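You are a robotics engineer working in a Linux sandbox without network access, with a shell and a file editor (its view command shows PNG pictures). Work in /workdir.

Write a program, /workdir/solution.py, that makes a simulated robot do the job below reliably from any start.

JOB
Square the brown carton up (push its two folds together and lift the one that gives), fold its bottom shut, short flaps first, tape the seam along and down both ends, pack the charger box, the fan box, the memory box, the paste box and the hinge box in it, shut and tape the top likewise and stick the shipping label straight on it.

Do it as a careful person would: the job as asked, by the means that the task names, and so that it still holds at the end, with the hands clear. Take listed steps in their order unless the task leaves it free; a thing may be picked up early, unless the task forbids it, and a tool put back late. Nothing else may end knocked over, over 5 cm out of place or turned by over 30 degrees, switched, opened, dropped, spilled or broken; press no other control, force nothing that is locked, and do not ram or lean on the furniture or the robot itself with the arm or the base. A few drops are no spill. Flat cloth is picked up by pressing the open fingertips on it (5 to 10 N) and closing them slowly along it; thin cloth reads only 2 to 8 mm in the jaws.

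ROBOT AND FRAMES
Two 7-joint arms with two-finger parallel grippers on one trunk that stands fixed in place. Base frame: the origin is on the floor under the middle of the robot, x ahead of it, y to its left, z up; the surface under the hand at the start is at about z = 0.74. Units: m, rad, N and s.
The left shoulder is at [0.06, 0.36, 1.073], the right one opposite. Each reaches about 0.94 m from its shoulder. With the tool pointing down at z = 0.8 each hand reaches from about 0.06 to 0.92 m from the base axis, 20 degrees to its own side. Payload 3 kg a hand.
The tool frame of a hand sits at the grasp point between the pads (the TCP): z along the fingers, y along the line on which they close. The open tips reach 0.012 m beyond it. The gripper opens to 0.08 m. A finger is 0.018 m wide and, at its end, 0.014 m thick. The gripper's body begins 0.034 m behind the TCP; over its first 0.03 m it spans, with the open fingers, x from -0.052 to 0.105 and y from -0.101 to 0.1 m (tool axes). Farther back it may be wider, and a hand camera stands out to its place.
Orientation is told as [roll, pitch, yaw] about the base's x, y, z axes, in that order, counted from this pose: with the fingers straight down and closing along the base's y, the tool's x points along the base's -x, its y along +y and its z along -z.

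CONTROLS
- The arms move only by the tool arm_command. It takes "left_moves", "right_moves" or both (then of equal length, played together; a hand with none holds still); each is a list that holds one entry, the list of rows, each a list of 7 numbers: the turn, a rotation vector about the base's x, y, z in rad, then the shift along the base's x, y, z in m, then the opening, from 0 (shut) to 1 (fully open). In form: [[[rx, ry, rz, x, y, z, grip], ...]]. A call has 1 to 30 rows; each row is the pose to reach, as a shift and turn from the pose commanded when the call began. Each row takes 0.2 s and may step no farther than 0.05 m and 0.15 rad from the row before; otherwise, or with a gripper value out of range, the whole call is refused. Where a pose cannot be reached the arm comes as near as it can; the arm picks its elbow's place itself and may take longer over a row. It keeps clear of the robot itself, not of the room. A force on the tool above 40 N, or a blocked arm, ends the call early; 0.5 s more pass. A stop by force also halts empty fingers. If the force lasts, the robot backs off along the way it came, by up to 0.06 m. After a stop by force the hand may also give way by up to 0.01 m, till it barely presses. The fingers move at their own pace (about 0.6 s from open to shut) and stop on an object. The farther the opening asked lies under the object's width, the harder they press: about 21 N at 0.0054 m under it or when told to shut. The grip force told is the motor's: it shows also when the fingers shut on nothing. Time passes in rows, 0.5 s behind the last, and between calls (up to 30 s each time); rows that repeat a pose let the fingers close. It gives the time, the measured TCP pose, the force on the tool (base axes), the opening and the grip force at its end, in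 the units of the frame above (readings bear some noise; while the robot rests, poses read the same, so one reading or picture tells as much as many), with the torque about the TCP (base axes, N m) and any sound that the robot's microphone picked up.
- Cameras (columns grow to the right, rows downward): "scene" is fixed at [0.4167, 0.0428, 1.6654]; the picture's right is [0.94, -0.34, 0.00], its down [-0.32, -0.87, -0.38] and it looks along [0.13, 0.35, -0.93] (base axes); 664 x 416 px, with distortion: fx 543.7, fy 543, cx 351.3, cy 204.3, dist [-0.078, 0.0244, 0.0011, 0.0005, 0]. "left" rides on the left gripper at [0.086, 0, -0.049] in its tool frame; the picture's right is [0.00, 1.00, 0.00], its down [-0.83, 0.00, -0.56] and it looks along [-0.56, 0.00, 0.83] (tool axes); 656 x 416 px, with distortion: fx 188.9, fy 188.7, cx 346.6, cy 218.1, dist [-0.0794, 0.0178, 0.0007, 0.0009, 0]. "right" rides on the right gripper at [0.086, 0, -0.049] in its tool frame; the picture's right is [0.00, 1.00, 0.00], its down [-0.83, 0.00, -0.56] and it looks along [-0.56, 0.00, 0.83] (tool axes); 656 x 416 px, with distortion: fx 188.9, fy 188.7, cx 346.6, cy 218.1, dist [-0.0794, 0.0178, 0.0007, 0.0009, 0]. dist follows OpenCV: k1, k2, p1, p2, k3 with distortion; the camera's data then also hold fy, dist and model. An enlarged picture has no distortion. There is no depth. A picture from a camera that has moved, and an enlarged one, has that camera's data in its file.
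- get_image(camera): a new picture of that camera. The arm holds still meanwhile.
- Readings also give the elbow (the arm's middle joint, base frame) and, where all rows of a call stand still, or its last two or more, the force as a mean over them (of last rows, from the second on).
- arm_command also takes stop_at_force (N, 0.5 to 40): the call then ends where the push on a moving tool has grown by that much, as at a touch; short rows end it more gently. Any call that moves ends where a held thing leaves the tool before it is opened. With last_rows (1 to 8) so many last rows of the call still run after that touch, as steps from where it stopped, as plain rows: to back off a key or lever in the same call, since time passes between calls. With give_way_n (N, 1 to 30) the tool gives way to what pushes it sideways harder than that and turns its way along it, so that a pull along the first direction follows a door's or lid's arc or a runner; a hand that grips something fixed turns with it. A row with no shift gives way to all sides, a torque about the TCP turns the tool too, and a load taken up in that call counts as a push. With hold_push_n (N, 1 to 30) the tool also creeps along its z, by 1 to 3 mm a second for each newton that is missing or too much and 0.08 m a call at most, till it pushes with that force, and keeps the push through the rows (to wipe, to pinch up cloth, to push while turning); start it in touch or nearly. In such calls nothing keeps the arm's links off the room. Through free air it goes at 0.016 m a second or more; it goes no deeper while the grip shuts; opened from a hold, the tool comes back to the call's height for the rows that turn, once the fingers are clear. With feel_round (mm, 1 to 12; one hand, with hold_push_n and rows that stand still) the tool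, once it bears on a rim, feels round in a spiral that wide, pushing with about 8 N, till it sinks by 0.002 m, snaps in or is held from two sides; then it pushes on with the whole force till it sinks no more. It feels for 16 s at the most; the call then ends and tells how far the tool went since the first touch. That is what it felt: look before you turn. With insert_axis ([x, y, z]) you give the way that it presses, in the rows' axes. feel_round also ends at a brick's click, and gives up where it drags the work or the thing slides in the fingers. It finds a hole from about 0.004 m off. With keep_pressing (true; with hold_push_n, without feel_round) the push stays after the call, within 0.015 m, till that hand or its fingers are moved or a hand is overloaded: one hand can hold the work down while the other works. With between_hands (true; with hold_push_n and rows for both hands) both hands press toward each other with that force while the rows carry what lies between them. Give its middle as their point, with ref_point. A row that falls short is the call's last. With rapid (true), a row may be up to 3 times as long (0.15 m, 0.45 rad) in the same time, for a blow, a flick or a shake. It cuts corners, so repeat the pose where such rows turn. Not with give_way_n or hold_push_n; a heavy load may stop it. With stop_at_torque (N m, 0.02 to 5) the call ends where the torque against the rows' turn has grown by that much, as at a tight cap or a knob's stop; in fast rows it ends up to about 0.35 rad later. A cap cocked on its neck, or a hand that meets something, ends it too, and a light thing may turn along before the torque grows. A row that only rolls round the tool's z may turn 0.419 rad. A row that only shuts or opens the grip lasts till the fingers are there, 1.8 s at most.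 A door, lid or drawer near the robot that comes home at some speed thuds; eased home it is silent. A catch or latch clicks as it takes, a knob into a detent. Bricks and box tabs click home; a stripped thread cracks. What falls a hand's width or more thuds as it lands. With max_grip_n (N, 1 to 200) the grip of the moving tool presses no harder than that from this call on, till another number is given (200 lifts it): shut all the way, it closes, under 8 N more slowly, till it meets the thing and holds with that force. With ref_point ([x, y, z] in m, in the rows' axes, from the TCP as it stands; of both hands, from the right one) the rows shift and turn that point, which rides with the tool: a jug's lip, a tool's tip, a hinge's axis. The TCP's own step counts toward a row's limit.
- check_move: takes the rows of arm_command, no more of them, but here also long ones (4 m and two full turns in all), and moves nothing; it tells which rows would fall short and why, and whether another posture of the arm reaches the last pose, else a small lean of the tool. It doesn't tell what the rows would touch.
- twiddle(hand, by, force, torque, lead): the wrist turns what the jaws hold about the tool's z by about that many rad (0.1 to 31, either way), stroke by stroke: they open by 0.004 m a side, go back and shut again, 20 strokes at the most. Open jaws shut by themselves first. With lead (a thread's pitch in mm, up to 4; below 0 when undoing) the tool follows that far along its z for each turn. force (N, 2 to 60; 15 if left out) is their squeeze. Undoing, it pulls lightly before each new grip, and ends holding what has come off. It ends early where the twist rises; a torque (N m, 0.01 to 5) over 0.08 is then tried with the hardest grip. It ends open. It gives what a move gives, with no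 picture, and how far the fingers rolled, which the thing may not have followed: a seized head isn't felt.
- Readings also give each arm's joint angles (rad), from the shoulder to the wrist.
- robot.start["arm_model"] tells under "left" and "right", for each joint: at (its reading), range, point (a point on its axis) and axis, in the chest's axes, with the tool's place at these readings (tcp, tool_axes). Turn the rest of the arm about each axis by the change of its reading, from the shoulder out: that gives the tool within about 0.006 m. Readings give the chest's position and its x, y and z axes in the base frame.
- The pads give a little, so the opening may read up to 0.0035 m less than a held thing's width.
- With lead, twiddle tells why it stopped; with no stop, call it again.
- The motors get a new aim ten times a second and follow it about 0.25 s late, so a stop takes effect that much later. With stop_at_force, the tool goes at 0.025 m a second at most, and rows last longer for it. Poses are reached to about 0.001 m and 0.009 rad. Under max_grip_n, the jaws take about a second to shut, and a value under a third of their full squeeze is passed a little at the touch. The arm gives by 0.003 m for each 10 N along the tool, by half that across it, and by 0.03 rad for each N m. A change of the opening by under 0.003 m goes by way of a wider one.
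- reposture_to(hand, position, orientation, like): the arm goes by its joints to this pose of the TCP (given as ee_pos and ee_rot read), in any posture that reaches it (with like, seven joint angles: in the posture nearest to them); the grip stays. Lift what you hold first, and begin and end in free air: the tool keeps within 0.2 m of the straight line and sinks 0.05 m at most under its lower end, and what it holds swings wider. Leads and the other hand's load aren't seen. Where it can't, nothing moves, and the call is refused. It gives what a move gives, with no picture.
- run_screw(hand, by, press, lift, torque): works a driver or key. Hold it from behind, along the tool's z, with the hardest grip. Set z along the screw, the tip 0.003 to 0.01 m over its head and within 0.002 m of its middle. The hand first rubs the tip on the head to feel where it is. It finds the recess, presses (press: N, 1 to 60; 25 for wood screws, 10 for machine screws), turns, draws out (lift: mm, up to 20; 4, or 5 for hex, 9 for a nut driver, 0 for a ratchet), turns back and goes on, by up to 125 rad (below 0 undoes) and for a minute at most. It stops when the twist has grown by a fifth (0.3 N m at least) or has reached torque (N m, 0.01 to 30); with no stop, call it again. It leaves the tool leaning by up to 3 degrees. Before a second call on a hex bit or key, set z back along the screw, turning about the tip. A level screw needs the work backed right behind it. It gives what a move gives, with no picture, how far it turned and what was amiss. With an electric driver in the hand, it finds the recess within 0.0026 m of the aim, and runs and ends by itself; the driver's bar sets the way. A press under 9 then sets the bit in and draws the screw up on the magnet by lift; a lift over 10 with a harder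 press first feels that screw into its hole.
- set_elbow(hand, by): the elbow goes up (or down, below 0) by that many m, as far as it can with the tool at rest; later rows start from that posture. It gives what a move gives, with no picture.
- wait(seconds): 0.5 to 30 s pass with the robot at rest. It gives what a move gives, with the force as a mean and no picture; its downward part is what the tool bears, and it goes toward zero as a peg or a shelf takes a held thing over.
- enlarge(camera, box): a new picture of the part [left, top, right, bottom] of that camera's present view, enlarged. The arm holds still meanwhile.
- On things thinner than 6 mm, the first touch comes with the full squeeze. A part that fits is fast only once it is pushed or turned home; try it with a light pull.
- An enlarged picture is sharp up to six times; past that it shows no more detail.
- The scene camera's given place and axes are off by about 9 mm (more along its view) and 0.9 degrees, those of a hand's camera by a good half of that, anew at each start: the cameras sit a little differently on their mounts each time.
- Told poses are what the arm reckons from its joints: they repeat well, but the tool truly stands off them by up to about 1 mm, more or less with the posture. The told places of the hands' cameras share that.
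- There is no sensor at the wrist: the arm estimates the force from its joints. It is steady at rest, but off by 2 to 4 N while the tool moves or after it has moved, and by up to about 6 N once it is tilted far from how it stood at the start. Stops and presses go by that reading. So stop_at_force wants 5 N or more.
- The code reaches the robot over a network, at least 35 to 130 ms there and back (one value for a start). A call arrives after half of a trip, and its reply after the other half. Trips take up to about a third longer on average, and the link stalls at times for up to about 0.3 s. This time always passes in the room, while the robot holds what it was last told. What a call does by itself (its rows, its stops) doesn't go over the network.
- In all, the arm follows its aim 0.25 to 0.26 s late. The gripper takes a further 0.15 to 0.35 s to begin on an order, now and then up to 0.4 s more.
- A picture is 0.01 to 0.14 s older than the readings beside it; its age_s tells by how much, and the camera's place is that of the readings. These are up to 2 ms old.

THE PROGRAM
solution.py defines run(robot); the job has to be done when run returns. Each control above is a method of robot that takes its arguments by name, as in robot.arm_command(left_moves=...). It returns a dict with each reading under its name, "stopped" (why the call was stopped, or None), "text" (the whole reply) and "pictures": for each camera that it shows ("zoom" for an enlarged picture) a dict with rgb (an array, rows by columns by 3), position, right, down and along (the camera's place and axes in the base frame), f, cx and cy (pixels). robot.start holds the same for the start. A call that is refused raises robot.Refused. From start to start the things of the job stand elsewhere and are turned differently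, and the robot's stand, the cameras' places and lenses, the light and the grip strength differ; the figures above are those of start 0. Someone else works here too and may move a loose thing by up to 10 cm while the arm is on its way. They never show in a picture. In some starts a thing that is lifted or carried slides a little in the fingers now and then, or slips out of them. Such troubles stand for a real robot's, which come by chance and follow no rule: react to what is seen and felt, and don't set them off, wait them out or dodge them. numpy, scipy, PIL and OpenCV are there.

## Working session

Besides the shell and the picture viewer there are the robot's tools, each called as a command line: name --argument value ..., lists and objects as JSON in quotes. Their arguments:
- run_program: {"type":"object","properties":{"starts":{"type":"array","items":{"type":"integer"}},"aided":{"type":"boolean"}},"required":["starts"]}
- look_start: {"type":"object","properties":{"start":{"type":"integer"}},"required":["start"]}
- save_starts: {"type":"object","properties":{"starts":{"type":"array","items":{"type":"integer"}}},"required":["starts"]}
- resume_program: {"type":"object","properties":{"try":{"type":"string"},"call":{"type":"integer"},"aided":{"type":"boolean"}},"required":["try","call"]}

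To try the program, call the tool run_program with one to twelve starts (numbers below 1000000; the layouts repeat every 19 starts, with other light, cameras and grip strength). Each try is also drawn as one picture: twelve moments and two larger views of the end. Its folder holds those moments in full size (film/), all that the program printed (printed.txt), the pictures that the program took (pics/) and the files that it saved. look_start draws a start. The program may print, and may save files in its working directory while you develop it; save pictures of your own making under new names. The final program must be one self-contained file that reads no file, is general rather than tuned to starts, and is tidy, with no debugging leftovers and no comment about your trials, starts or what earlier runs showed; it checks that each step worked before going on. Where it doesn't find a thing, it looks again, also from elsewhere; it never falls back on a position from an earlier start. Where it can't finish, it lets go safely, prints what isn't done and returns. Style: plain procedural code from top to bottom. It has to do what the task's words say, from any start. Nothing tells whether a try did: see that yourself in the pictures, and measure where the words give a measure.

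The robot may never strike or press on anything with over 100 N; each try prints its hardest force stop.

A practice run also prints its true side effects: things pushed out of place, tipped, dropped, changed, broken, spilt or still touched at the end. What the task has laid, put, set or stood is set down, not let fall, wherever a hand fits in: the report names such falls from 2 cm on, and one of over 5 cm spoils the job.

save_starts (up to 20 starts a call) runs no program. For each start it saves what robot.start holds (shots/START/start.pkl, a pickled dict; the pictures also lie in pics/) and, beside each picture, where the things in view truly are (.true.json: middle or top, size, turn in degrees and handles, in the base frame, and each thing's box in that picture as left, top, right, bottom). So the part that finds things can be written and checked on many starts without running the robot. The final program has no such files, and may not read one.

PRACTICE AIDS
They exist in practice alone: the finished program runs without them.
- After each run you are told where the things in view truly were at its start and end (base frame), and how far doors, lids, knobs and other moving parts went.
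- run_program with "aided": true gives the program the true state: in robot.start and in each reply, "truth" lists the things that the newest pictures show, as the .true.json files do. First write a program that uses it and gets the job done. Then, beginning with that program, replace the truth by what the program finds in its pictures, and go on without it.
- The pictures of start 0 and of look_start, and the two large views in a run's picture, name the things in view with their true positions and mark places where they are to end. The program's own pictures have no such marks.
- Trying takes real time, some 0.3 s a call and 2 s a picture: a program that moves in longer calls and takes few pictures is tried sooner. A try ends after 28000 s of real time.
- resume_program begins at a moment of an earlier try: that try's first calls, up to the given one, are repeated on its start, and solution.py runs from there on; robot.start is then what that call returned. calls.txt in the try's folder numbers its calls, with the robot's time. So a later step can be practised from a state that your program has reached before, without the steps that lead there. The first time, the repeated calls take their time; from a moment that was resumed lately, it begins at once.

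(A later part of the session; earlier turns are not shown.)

run_program --starts '[22,29,30,32,33,34,35,37]' --aided true

```text
start 22: the program ran to its end; ended at 907 s after 400 calls; force stops 0; side effects: none; picture: runs/055_start22/film.png
truly, at the start (base frame, m): brown carton middle [0.558, 0.189, 0.742], turned -99.0 degrees; charger box middle [0.721, 0.431, 0.755], turned 147.0 degrees; brown carton inside top [0.519, 0.196, 0.818], turned -99.0 degrees; fan box middle [0.741, 0.264, 0.751], turned -81.0 degrees; memory box middle [0.741, 0.159, 0.749], turned 110.0 degrees; paste box middle [0.749, 0.046, 0.752], turned 50.0 degrees; hinge box middle [0.87, -0.048, 0.752], turned -116.0 degrees; shipping label middle [0.527, 0.425, 0.815], turned -103.0 degrees; label feeder middle [0.552, 0.419, 0.777], turned -103.0 degrees; brown carton back wall middle [0.535, 0.041, 0.751], turned to 178.0 degrees (shut 90.0, open 0.0); brown carton back bottom flap middle [0.452, 0.055, 0.751], turned to 0.0 degrees (shut 90.0, open 0.0); brown carton back top flap middle [0.617, 0.028, 0.751], turned to 0.0 degrees (shut 90.0, open 0.0); red tape gun middle [0.602, -0.161, 0.769], turned 10.0 degrees; brown carton left wall middle [0.564, 0.224, 0.748], turned to 2.0 degrees (shut 90.0, open 0.0); brown carton left bottom flap middle [0.485, 0.237, 0.748], turned to 0.0 degrees (shut 90.0, open 0.0); brown carton front bottom flap middle [0.476, 0.203, 0.742], turned to 0.0 degrees (shut 90.0, open 0.0)
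truly, at the end (base frame, m): brown carton middle [0.522, 0.151, 0.787], turned 12.0 degrees; shipping label middle [0.53, 0.112, 0.835], turned -79.0 degrees; brown carton back top flap middle [0.546, 0.038, 0.833], turned to 90.3 degrees (shut 90.0, open 0.0); brown carton left top flap middle [0.466, 0.061, 0.829], turned to 90.0 degrees (shut 90.0, open 0.0); brown carton front top flap middle [0.53, 0.114, 0.833], turned to 90.3 degrees (shut 90.0, open 0.0); brown carton back wall middle [0.554, 0.001, 0.787], turned to 90.4 degrees (shut 90.0, open 0.0); brown carton right top flap middle [0.61, 0.091, 0.829], turned to 90.0 degrees (shut 90.0, open 0.0); label feeder middle [0.552, 0.419, 0.777], turned -103.0 degrees; red tape gun middle [0.613, -0.156, 0.769], turned 9.0 degrees; brown carton left wall middle [0.428, 0.053, 0.787], turned to 89.6 degrees (shut 90.0, open 0.0); brown carton right wall middle [0.647, 0.099, 0.787], turned to 89.6 degrees (shut 90.0, open 0.0)
truly, parts that move: brown carton back wall turns from 90 (shut) to 0 (open) degrees: 178 at the start, 45 to 178 on the way, 90.4 at the end; brown carton back bottom flap turns from 90 (shut) to 0 (open) degrees: 0 at the start, -0.3 to 90.4 on the way, 90 at the end; brown carton back top flap turns from 90 (shut) to 0 (open) degrees: 0 at the start, -80.7 to 90.3 on the way, 90.3 at the end; brown carton left wall turns from 90 (shut) to 0 (open) degrees: 2 at the start, 2 to 135 on the way, 89.6 at the end; brown carton left bottom flap turns from 90 (shut) to 0 (open) degrees: 0 at the start, 0 to 144.5 on the way, 89.7 at the end; brown carton front bottom flap turns from 90 (shut) to 0 (open) degrees: 0 at the start, -0.3 to 90.4 on the way, 90 at the end; brown carton left top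 flap turns from 90 (shut) to 0 (open) degrees: 0 at the start, -90.2 to 138.9 on the way, 90 at the end; brown carton front top flap turns from 90 (shut) to 0 (open) degrees: 0 at the start, -80.9 to 90.3 on the way, 90.3 at the end
The carton is packed, taped and labelled.

start 29: the program ran to its end; ended at 928 s after 399 calls; force stops 0; side effects: none; picture: runs/055_start29/film.png
truly, at the start (base frame, m): brown carton middle [0.47, 0.203, 0.742], turned -75.0 degrees; charger box middle [0.746, 0.383, 0.755], turned 171.0 degrees; brown carton inside top [0.432, 0.193, 0.818], turned -75.0 degrees; fan box middle [0.692, 0.241, 0.751], turned -162.0 degrees; memory box middle [0.726, 0.135, 0.749], turned -178.0 degrees; paste box middle [0.654, 0.109, 0.752], turned -91.0 degrees; hinge box middle [0.761, 0.04, 0.752], turned 13.0 degrees; shipping label middle [0.438, 0.447, 0.815], turned -86.0 degrees; brown carton back top flap middle [0.59, 0.08, 0.751], turned to 0.0 degrees (shut 90.0, open 0.0); red tape gun middle [0.552, -0.161, 0.769], turned 10.0 degrees; brown carton back wall middle [0.509, 0.058, 0.751], turned to 178.0 degrees (shut 90.0, open 0.0); label feeder middle [0.464, 0.449, 0.777], turned -86.0 degrees; brown carton back bottom flap middle [0.428, 0.037, 0.751], turned to 0.0 degrees (shut 90.0, open 0.0); brown carton left bottom flap middle [0.383, 0.216, 0.748], turned to 0.0 degrees (shut 90.0, open 0.0); brown carton left wall middle [0.461, 0.237, 0.748], turned to 2.0 degrees (shut 90.0, open 0.0); brown carton front top flap middle [0.551, 0.225, 0.742], turned to 0.0 degrees (shut 90.0, open 0.0)
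truly, at the end (base frame, m): brown carton middle [0.48, 0.17, 0.787], turned 12.0 degrees; shipping label middle [0.489, 0.128, 0.835], turned -79.0 degrees; brown carton back top flap middle [0.505, 0.057, 0.833], turned to 90.2 degrees (shut 90.0, open 0.0); brown carton front top flap middle [0.488, 0.133, 0.833], turned to 90.3 degrees (shut 90.0, open 0.0); brown carton left top flap middle [0.424, 0.08, 0.829], turned to 90.0 degrees (shut 90.0, open 0.0); brown carton back wall middle [0.512, 0.02, 0.787], turned to 90.6 degrees (shut 90.0, open 0.0); brown carton right top flap middle [0.568, 0.109, 0.829], turned to 90.0 degrees (shut 90.0, open 0.0); label feeder middle [0.464, 0.449, 0.777], turned -86.0 degrees; red tape gun middle [0.555, -0.162, 0.769], turned 9.0 degrees; brown carton left wall middle [0.387, 0.072, 0.787], turned to 89.4 degrees (shut 90.0, open 0.0)
truly, parts that move: brown carton back top flap turns from 90 (shut) to 0 (open) degrees: 0 at the start, -81.2 to 90.3 on the way, 90.2 at the end; brown carton back wall turns from 90 (shut) to 0 (open) degrees: 178 at the start, 45 to 178 on the way, 90.6 at the end; brown carton back bottom flap turns from 90 (shut) to 0 (open) degrees: 0 at the start, -0.4 to 90.4 on the way, 90 at the end; brown carton left bottom flap turns from 90 (shut) to 0 (open) degrees: 0 at the start, 0 to 142.5 on the way, 89.7 at the end; brown carton left wall turns from 90 (shut) to 0 (open) degrees: 2 at the start, 2 to 135 on the way, 89.4 at the end; brown carton front top flap turns from 90 (shut) to 0 (open) degrees: 0 at the start, -80.3 to 90.3 on the way, 90.3 at the end; brown carton left top flap turns from 90 (shut) to 0 (open) degrees: 0 at the start, -89.7 to 139 on the way, 90 at the end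; brown carton front bottom flap turns from 90 (shut) to 0 (open) degrees: 0 at the start, -0.2 to 90.3 on the way, 90 at the end
The carton is packed, taped and labelled.

start 30: the program ran to its end; ended at 936 s after 406 calls; force stops 0; side effects: none; picture: runs/055_start30/film.png
truly, at the start (base frame, m): charger box middle [0.74, 0.43, 0.755], turned -105.0 degrees; brown carton inside top [0.481, 0.251, 0.818], turned -94.0 degrees; fan box middle [0.718, 0.297, 0.751], turned -64.0 degrees; memory box middle [0.769, 0.174, 0.749], turned -79.0 degrees; paste box middle [0.736, 0.086, 0.752], turned 26.0 degrees; hinge box middle [0.716, 0.016, 0.752], turned -9.0 degrees; shipping label middle [0.587, 0.506, 0.815], turned -104.0 degrees; brown carton left bottom flap middle [0.443, 0.288, 0.748], turned to 0.0 degrees (shut 90.0, open 0.0); brown carton back top flap middle [0.593, 0.092, 0.751], turned to 0.0 degrees (shut 90.0, open 0.0); brown carton left wall middle [0.523, 0.283, 0.748], turned to 2.0 degrees (shut 90.0, open 0.0); red tape gun middle [0.602, -0.111, 0.769], turned 10.0 degrees; brown carton front bottom flap middle [0.437, 0.254, 0.742], turned to 0.0 degrees (shut 90.0, open 0.0); label feeder middle [0.613, 0.499, 0.777], turned -104.0 degrees; brown carton back wall middle [0.51, 0.098, 0.751], turned to 178.0 degrees (shut 90.0, open 0.0); brown carton left top flap middle [0.603, 0.277, 0.748], turned to 0.0 degrees (shut 90.0, open 0.0); brown carton back bottom flap middle [0.426, 0.104, 0.751], turned to 0.0 degrees (shut 90.0, open 0.0)
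truly, at the end (base frame, m): brown carton middle [0.526, 0.195, 0.787], turned 12.0 degrees; shipping label middle [0.536, 0.155, 0.835], turned -78.0 degrees; brown carton back top flap middle [0.551, 0.082, 0.833], turned to 90.2 degrees (shut 90.0, open 0.0); brown carton front top flap middle [0.534, 0.158, 0.833], turned to 90.3 degrees (shut 90.0, open 0.0); brown carton left top flap middle [0.471, 0.105, 0.829], turned to 90.0 degrees (shut 90.0, open 0.0); brown carton back wall middle [0.559, 0.045, 0.787], turned to 90.2 degrees (shut 90.0, open 0.0); brown carton right top flap middle [0.615, 0.136, 0.829], turned to 90.0 degrees (shut 90.0, open 0.0); red tape gun middle [0.605, -0.114, 0.769], turned 10.0 degrees; brown carton left wall middle [0.433, 0.096, 0.787], turned to 89.8 degrees (shut 90.0, open 0.0); label feeder middle [0.613, 0.499, 0.777], turned -104.0 degrees; brown carton right wall middle [0.652, 0.144, 0.787], turned to 89.8 degrees (shut 90.0, open 0.0)
truly, parts that move: brown carton left bottom flap turns from 90 (shut) to 0 (open) degrees: 0 at the start, 0 to 158.7 on the way, 89.7 at the end; brown carton back top flap turns from 90 (shut) to 0 (open) degrees: 0 at the start, -80.1 to 90.3 on the way, 90.2 at the end; brown carton left wall turns from 90 (shut) to 0 (open) degrees: 2 at the start, 2 to 135 on the way, 89.8 at the end; brown carton front bottom flap turns from 90 (shut) to 0 (open) degrees: 0 at the start, 0 to 90.3 on the way, 90 at the end; brown carton back wall turns from 90 (shut) to 0 (open) degrees: 178 at the start, 45 to 178 on the way, 90.2 at the end; brown carton left top flap turns from 90 (shut) to 0 (open) degrees: 0 at the start, -89.7 to 138.9 on the way, 90 at the end; brown carton back bottom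 flap turns from 90 (shut) to 0 (open) degrees: 0 at the start, -0.4 to 90.3 on the way, 90 at the end; brown carton front top flap turns from 90 (shut) to 0 (open) degrees: 0 at the start, -80.7 to 90.3 on the way, 90.3 at the end
The carton is packed, taped and labelled.

start 32: the program ran to its end; ended at 908 s after 394 calls; force stops 0; side effects: none; picture: runs/055_start32/film.png
truly, at the start (base frame, m): brown carton middle [0.477, 0.163, 0.742], turned -69.0 degrees; charger box middle [0.714, 0.407, 0.755], turned -72.0 degrees; brown carton inside top [0.44, 0.149, 0.818], turned -69.0 degrees; fan box middle [0.739, 0.223, 0.751], turned -98.0 degrees; memory box middle [0.667, 0.14, 0.749], turned -83.0 degrees; paste box middle [0.739, 0.103, 0.752], turned -70.0 degrees; hinge box middle [0.735, -0.014, 0.752], turned 29.0 degrees; shipping label middle [0.48, 0.459, 0.815], turned -92.0 degrees; brown carton back top flap middle [0.609, 0.054, 0.751], turned to 0.0 degrees (shut 90.0, open 0.0); brown carton back wall middle [0.531, 0.024, 0.751], turned to 178.0 degrees (shut 90.0, open 0.0); label feeder middle [0.506, 0.458, 0.777], turned -92.0 degrees; red tape gun middle [0.552, -0.161, 0.769], turned 10.0 degrees; brown carton back bottom flap middle [0.453, -0.007, 0.751], turned to 0.0 degrees (shut 90.0, open 0.0); brown carton right bottom flap middle [0.47, -0.038, 0.744], turned to -0.0 degrees (shut 90.0, open 0.0); brown carton front top flap middle [0.555, 0.194, 0.742], turned to 0.0 degrees (shut 90.0, open 0.0); brown carton left top flap middle [0.538, 0.225, 0.748], turned to 0.0 degrees (shut 90.0, open 0.0)
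truly, at the end (base frame, m): brown carton middle [0.5, 0.156, 0.787], turned 12.0 degrees; shipping label middle [0.51, 0.115, 0.835], turned -78.0 degrees; brown carton back top flap middle [0.526, 0.043, 0.833], turned to 90.3 degrees (shut 90.0, open 0.0); brown carton left top flap middle [0.445, 0.066, 0.829], turned to 90.0 degrees (shut 90.0, open 0.0); brown carton front top flap middle [0.508, 0.118, 0.833], turned to 90.3 degrees (shut 90.0, open 0.0); brown carton back wall middle [0.534, 0.006, 0.787], turned to 90.6 degrees (shut 90.0, open 0.0); brown carton right top flap middle [0.589, 0.096, 0.829], turned to 90.0 degrees (shut 90.0, open 0.0); red tape gun middle [0.554, -0.16, 0.769], turned 9.0 degrees; brown carton left wall middle [0.408, 0.057, 0.787], turned to 89.4 degrees (shut 90.0, open 0.0); label feeder middle [0.506, 0.458, 0.777], turned -92.0 degrees
truly, parts that move: brown carton back top flap turns from 90 (shut) to 0 (open) degrees: 0 at the start, -80.8 to 90.3 on the way, 90.3 at the end; brown carton back wall turns from 90 (shut) to 0 (open) degrees: 178 at the start, 45 to 178 on the way, 90.6 at the end; brown carton back bottom flap turns from 90 (shut) to 0 (open) degrees: 0 at the start, -0.5 to 90.3 on the way, 90 at the end; brown carton right bottom flap turns from 90 (shut) to 0 (open) degrees: -0 at the start, -0 to 148.4 on the way, 89.7 at the end; brown carton front top flap turns from 90 (shut) to 0 (open) degrees: 0 at the start, -80.8 to 90.3 on the way, 90.3 at the end; brown carton left top flap turns from 90 (shut) to 0 (open) degrees: 0 at the start, -90.4 to 138.9 on the way, 90 at the end; brown carton left wall turns from 90 (shut) to 0 (open) degrees: 2 at the start, 2 to 135 on the way, 89.4 at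 the end; brown carton left bottom flap turns from 90 (shut) to 0 (open) degrees: 0 at the start, 0 to 145.4 on the way, 89.7 at the end
The carton is packed, taped and labelled.

start 33: the program ran to its end; ended at 933 s after 433 calls; force stops 0; side effects: none; picture: runs/055_start33/film.png
truly, at the start (base frame, m): charger box middle [0.713, 0.407, 0.755], turned -103.0 degrees; brown carton inside top [0.473, 0.265, 0.818], turned -90.0 degrees; fan box middle [0.735, 0.283, 0.751], turned 148.0 degrees; memory box middle [0.698, 0.185, 0.749], turned -89.0 degrees; paste box middle [0.698, 0.1, 0.752], turned -2.0 degrees; hinge box middle [0.715, 0.028, 0.752], turned 21.0 degrees; shipping label middle [0.523, 0.49, 0.815], turned -90.0 degrees; label feeder middle [0.549, 0.49, 0.777], turned -90.0 degrees; brown carton left bottom flap middle [0.433, 0.3, 0.748], turned to 0.0 degrees (shut 90.0, open 0.0); brown carton left wall middle [0.513, 0.3, 0.748], turned to 2.0 degrees (shut 90.0, open 0.0); brown carton front bottom flap middle [0.429, 0.265, 0.742], turned to 0.0 degrees (shut 90.0, open 0.0); red tape gun middle [0.552, -0.111, 0.769], turned 10.0 degrees; brown carton left top flap middle [0.593, 0.3, 0.748], turned to 0.0 degrees (shut 90.0, open 0.0); brown carton back top flap middle [0.597, 0.115, 0.751], turned to 0.0 degrees (shut 90.0, open 0.0); brown carton back wall middle [0.513, 0.115, 0.751], turned to 178.0 degrees (shut 90.0, open 0.0); brown carton front top flap middle [0.597, 0.265, 0.742], turned to 0.0 degrees (shut 90.0, open 0.0)
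truly, at the end (base frame, m): brown carton middle [0.477, 0.203, 0.787], turned 13.0 degrees; shipping label middle [0.49, 0.165, 0.835], turned -77.0 degrees; brown carton back top flap middle [0.503, 0.09, 0.833], turned to 90.3 degrees (shut 90.0, open 0.0); brown carton left top flap middle [0.422, 0.112, 0.829], turned to 90.0 degrees (shut 90.0, open 0.0); brown carton front top flap middle [0.485, 0.165, 0.833], turned to 90.3 degrees (shut 90.0, open 0.0); brown carton back wall middle [0.512, 0.053, 0.787], turned to 90.6 degrees (shut 90.0, open 0.0); brown carton right top flap middle [0.566, 0.144, 0.829], turned to 90.0 degrees (shut 90.0, open 0.0); red tape gun middle [0.556, -0.11, 0.769], turned 9.0 degrees; label feeder middle [0.549, 0.49, 0.777], turned -90.0 degrees; brown carton left wall middle [0.385, 0.103, 0.787], turned to 89.4 degrees (shut 90.0, open 0.0)
truly, parts that move: brown carton left bottom flap turns from 90 (shut) to 0 (open) degrees: 0 at the start, 0 to 152.7 on the way, 89.7 at the end; brown carton left wall turns from 90 (shut) to 0 (open) degrees: 2 at the start, 2 to 135 on the way, 89.4 at the end; brown carton front bottom flap turns from 90 (shut) to 0 (open) degrees: 0 at the start, -0.3 to 90.3 on the way, 90 at the end; brown carton left top flap turns from 90 (shut) to 0 (open) degrees: 0 at the start, -90 to 139 on the way, 90 at the end; brown carton back top flap turns from 90 (shut) to 0 (open) degrees: 0 at the start, -79.7 to 90.3 on the way, 90.3 at the end; brown carton back wall turns from 90 (shut) to 0 (open) degrees: 178 at the start, 45 to 178 on the way, 90.6 at the end; brown carton front top flap turns from 90 (shut) to 0 (open) degrees: 0 at the start, -81.4 to 90.3 on the way, 90.3 at the end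; brown carton back bottom flap turns from 90 (shut) to 0 (open) degrees: 0 at the start, -0.5 to 90.3 on the way, 90 at the end
Trouble in taping the bottom: stopped in row 12 (right hand): the held thing left the tool; the commanded pose is now the measured one.
Trouble in packing the paste box: the jaws do not close on the paste box.
The carton is packed, taped and labelled.

start 34: the program ran to its end; ended at 897 s after 387 calls; force stops 0; side effects: none; picture: runs/055_start34/film.png
truly, at the start (base frame, m): charger box middle [0.734, 0.405, 0.755], turned 30.0 degrees; brown carton inside top [0.479, 0.162, 0.818], turned -112.0 degrees; fan box middle [0.739, 0.249, 0.751], turned 142.0 degrees; memory box middle [0.719, 0.146, 0.749], turned 80.0 degrees; paste box middle [0.737, 0.062, 0.752], turned -5.0 degrees; hinge box middle [0.643, 0.0, 0.752], turned 90.0 degrees; shipping label middle [0.53, 0.406, 0.815], turned -84.0 degrees; red tape gun middle [0.552, -0.161, 0.769], turned 10.0 degrees; brown carton back top flap middle [0.537, -0.023, 0.751], turned to 0.0 degrees (shut 90.0, open 0.0); label feeder middle [0.556, 0.409, 0.777], turned -84.0 degrees; brown carton front top flap middle [0.594, 0.116, 0.742], turned to 0.0 degrees (shut 90.0, open 0.0); brown carton left top flap middle [0.603, 0.15, 0.748], turned to 0.0 degrees (shut 90.0, open 0.0); brown carton left bottom flap middle [0.455, 0.21, 0.748], turned to 0.0 degrees (shut 90.0, open 0.0); brown carton back wall middle [0.46, 0.008, 0.751], turned to 178.0 degrees (shut 90.0, open 0.0); carton leaflet middle [0.917, 0.126, 0.873], turned -92.0 degrees; brown carton front bottom flap middle [0.438, 0.179, 0.742], turned to 0.0 degrees (shut 90.0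, open 0.0)
truly, at the end (base frame, m): brown carton middle [0.47, 0.194, 0.787], turned 11.0 degrees; shipping label middle [0.48, 0.154, 0.835], turned -79.0 degrees; brown carton front top flap middle [0.478, 0.156, 0.833], turned to 90.3 degrees (shut 90.0, open 0.0); brown carton back top flap middle [0.495, 0.081, 0.833], turned to 90.3 degrees (shut 90.0, open 0.0); brown carton right top flap middle [0.559, 0.133, 0.829], turned to 90.0 degrees (shut 90.0, open 0.0); brown carton left top flap middle [0.414, 0.104, 0.829], turned to 90.0 degrees (shut 90.0, open 0.0); brown carton back wall middle [0.502, 0.043, 0.787], turned to 90.6 degrees (shut 90.0, open 0.0); label feeder middle [0.556, 0.409, 0.777], turned -84.0 degrees; red tape gun middle [0.556, -0.161, 0.769], turned 10.0 degrees; brown carton right wall middle [0.596, 0.141, 0.787], turned to 89.4 degrees (shut 90.0, open 0.0); brown carton left wall middle [0.377, 0.096, 0.787], turned to 89.4 degrees (shut 90.0, open 0.0)
truly, parts that move: brown carton back top flap turns from 90 (shut) to 0 (open) degrees: 0 at the start, -80.7 to 90.3 on the way, 90.3 at the end; brown carton front top flap turns from 90 (shut) to 0 (open) degrees: 0 at the start, -81 to 90.3 on the way, 90.3 at the end; brown carton left top flap turns from 90 (shut) to 0 (open) degrees: 0 at the start, -89.9 to 139 on the way, 90 at the end; brown carton left bottom flap turns from 90 (shut) to 0 (open) degrees: 0 at the start, 0 to 152 on the way, 89.7 at the end; brown carton back wall turns from 90 (shut) to 0 (open) degrees: 178 at the start, 45 to 178 on the way, 90.6 at the end; brown carton front bottom flap turns from 90 (shut) to 0 (open) degrees: 0 at the start, -0.3 to 90.3 on the way, 90 at the end; brown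 carton back bottom flap turns from 90 (shut) to 0 (open) degrees: 0 at the start, -0.4 to 90.3 on the way, 90 at the end; brown carton left wall turns from 90 (shut) to 0 (open) degrees: 2 at the start, 2 to 135 on the way, 89.4 at the end
The carton is packed, taped and labelled.

start 35: the program ran to its end; ended at 899 s after 391 calls; force stops 0; side effects: none; picture: runs/055_start35/film.png
truly, at the start (base frame, m): charger box middle [0.657, 0.416, 0.755], turned -121.0 degrees; brown carton inside top [0.423, 0.265, 0.818], turned -90.0 degrees; fan box middle [0.648, 0.285, 0.751], turned -88.0 degrees; memory box middle [0.633, 0.174, 0.749], turned -121.0 degrees; paste box middle [0.648, 0.1, 0.752], turned -2.0 degrees; hinge box middle [0.648, 0.035, 0.752], turned 0.0 degrees; shipping label middle [0.473, 0.49, 0.815], turned -90.0 degrees; brown carton back top flap middle [0.547, 0.115, 0.751], turned to 0.0 degrees (shut 90.0, open 0.0); carton leaflet middle [0.847, 0.19, 0.873], turned -90.0 degrees; red tape gun middle [0.502, -0.111, 0.769], turned 10.0 degrees; brown carton back wall middle [0.463, 0.115, 0.751], turned to 178.0 degrees (shut 90.0, open 0.0); label feeder middle [0.499, 0.49, 0.777], turned -90.0 degrees; brown carton front top flap middle [0.547, 0.265, 0.742], turned to 0.0 degrees (shut 90.0, open 0.0); brown carton left bottom flap middle [0.383, 0.3, 0.748], turned to 0.0 degrees (shut 90.0, open 0.0); brown carton left top flap middle [0.543, 0.3, 0.748], turned to 0.0 degrees (shut 90.0, open 0.0); brown carton back bottom flap middle [0.379, 0.115, 0.751], turned to 0.0 degrees (shut 90.0, open 0.0)
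truly, at the end (base frame, m): brown carton middle [0.437, 0.204, 0.787], turned 18.0 degrees; shipping label middle [0.45, 0.166, 0.835], turned -72.0 degrees; brown carton back top flap middle [0.474, 0.094, 0.833], turned to 90.3 degrees (shut 90.0, open 0.0); brown carton left top flap middle [0.391, 0.108, 0.829], turned to 90.0 degrees (shut 90.0, open 0.0); brown carton front top flap middle [0.449, 0.167, 0.833], turned to 90.3 degrees (shut 90.0, open 0.0); brown carton back wall middle [0.486, 0.058, 0.787], turned to 90.5 degrees (shut 90.0, open 0.0); brown carton right top flap middle [0.532, 0.153, 0.829], turned to 90.0 degrees (shut 90.0, open 0.0); red tape gun middle [0.502, -0.108, 0.769], turned 9.0 degrees; brown carton left wall middle [0.355, 0.096, 0.787], turned to 89.5 degrees (shut 90.0, open 0.0); label feeder middle [0.499, 0.49, 0.777], turned -90.0 degrees
truly, parts that move: brown carton back top flap turns from 90 (shut) to 0 (open) degrees: 0 at the start, -80.8 to 90.3 on the way, 90.3 at the end; brown carton back wall turns from 90 (shut) to 0 (open) degrees: 178 at the start, 45 to 178 on the way, 90.5 at the end; brown carton front top flap turns from 90 (shut) to 0 (open) degrees: 0 at the start, -81.7 to 90.3 on the way, 90.3 at the end; brown carton left bottom flap turns from 90 (shut) to 0 (open) degrees: 0 at the start, 0 to 142.6 on the way, 89.7 at the end; brown carton left top flap turns from 90 (shut) to 0 (open) degrees: 0 at the start, -89.8 to 138.9 on the way, 90 at the end; brown carton back bottom flap turns from 90 (shut) to 0 (open) degrees: 0 at the start, -0.2 to 90.4 on the way, 90 at the end; brown carton left wall turns from 90 (shut) to 0 (open) degrees: 2 at the start, 2 to 135 on the way, 89.5 at the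 end; brown carton front bottom flap turns from 90 (shut) to 0 (open) degrees: 0 at the start, -0.6 to 90.4 on the way, 90 at the end
The carton is packed, taped and labelled.

start 37: the program ran to its end; ended at 953 s after 419 calls; force stops 0; side effects: none; picture: runs/055_start37/film.png
truly, at the start (base frame, m): brown carton middle [0.476, 0.174, 0.742], turned -90.0 degrees; charger box middle [0.766, 0.393, 0.755], turned -170.0 degrees; brown carton inside top [0.437, 0.174, 0.818], turned -90.0 degrees; fan box middle [0.644, 0.364, 0.751], turned -16.0 degrees; memory box middle [0.758, 0.194, 0.749], turned -109.0 degrees; paste box middle [0.666, 0.11, 0.752], turned 22.0 degrees; hinge box middle [0.751, -0.029, 0.752], turned 10.0 degrees; shipping label middle [0.508, 0.45, 0.815], turned -88.0 degrees; brown carton back wall middle [0.476, 0.024, 0.751], turned to 178.0 degrees (shut 90.0, open 0.0); red tape gun middle [0.552, -0.161, 0.769], turned 10.0 degrees; brown carton back top flap middle [0.56, 0.024, 0.751], turned to 0.0 degrees (shut 90.0, open 0.0); brown carton back bottom flap middle [0.392, 0.024, 0.751], turned to 0.0 degrees (shut 90.0, open 0.0); label feeder middle [0.534, 0.451, 0.777], turned -88.0 degrees; brown carton front top flap middle [0.56, 0.174, 0.742], turned to 0.0 degrees (shut 90.0, open 0.0); brown carton front bottom flap middle [0.392, 0.174, 0.742], turned to 0.0 degrees (shut 90.0, open 0.0); brown carton left wall middle [0.476, 0.209, 0.748], turned to 2.0 degrees (shut 90.0, open 0.0)
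truly, at the end (base frame, m): brown carton middle [0.476, 0.19, 0.787], turned 11.0 degrees; shipping label middle [0.488, 0.151, 0.835], turned -79.0 degrees; brown carton front top flap middle [0.483, 0.153, 0.833], turned to 90.3 degrees (shut 90.0, open 0.0); brown carton back top flap middle [0.5, 0.077, 0.833], turned to 90.2 degrees (shut 90.0, open 0.0); brown carton right top flap middle [0.564, 0.129, 0.829], turned to 90.0 degrees (shut 90.0, open 0.0); brown carton left top flap middle [0.419, 0.101, 0.829], turned to 90.0 degrees (shut 90.0, open 0.0); brown carton back wall middle [0.507, 0.04, 0.787], turned to 90.5 degrees (shut 90.0, open 0.0); red tape gun middle [0.555, -0.158, 0.769], turned 10.0 degrees; label feeder middle [0.534, 0.451, 0.777], turned -88.0 degrees; brown carton left wall middle [0.382, 0.093, 0.787], turned to 89.5 degrees (shut 90.0, open 0.0)
truly, parts that move: brown carton back wall turns from 90 (shut) to 0 (open) degrees: 178 at the start, 45 to 178 on the way, 90.5 at the end; brown carton back top flap turns from 90 (shut) to 0 (open) degrees: 0 at the start, -80.6 to 90.3 on the way, 90.2 at the end; brown carton back bottom flap turns from 90 (shut) to 0 (open) degrees: 0 at the start, -0.3 to 90.3 on the way, 90 at the end; brown carton front top flap turns from 90 (shut) to 0 (open) degrees: 0 at the start, -80.6 to 90.3 on the way, 90.3 at the end; brown carton front bottom flap turns from 90 (shut) to 0 (open) degrees: 0 at the start, -0.2 to 90.3 on the way, 90 at the end; brown carton left wall turns from 90 (shut) to 0 (open) degrees: 2 at the start, 2 to 135 on the way, 89.5 at the end; brown carton left bottom flap turns from 90 (shut) to 0 (open) degrees: 0 at the start, 0 to 148.4 on the way, 89.7 at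 the end; brown carton left top flap turns from 90 (shut) to 0 (open) degrees: 0 at the start, -89.8 to 138.9 on the way, 90 at the end
Trouble in packing the memory box: the memory box has moved.
The carton is packed, taped and labelled.
```

```bash
cd /workdir && cp -r dev/sol /tmp/sol_055 && ls runs/055_start22 runs/055_start22/film && python3 dev/sum.py 'runs/055_*' | cut -c1-200 | head -80
```

```text
runs/055_start22:
calls.txt
dev.pkl
film
film.png
log.txt
pics
printed.txt
solution.py

runs/055_start22/film:
00_0s.png
01_56s.png
02_83s.png
03_152s.png
04_233s.png
05_332s.png
06_392s.png
07_500s.png
08_606s.png
09_806s.png
10_869s.png
11_907s.png
```

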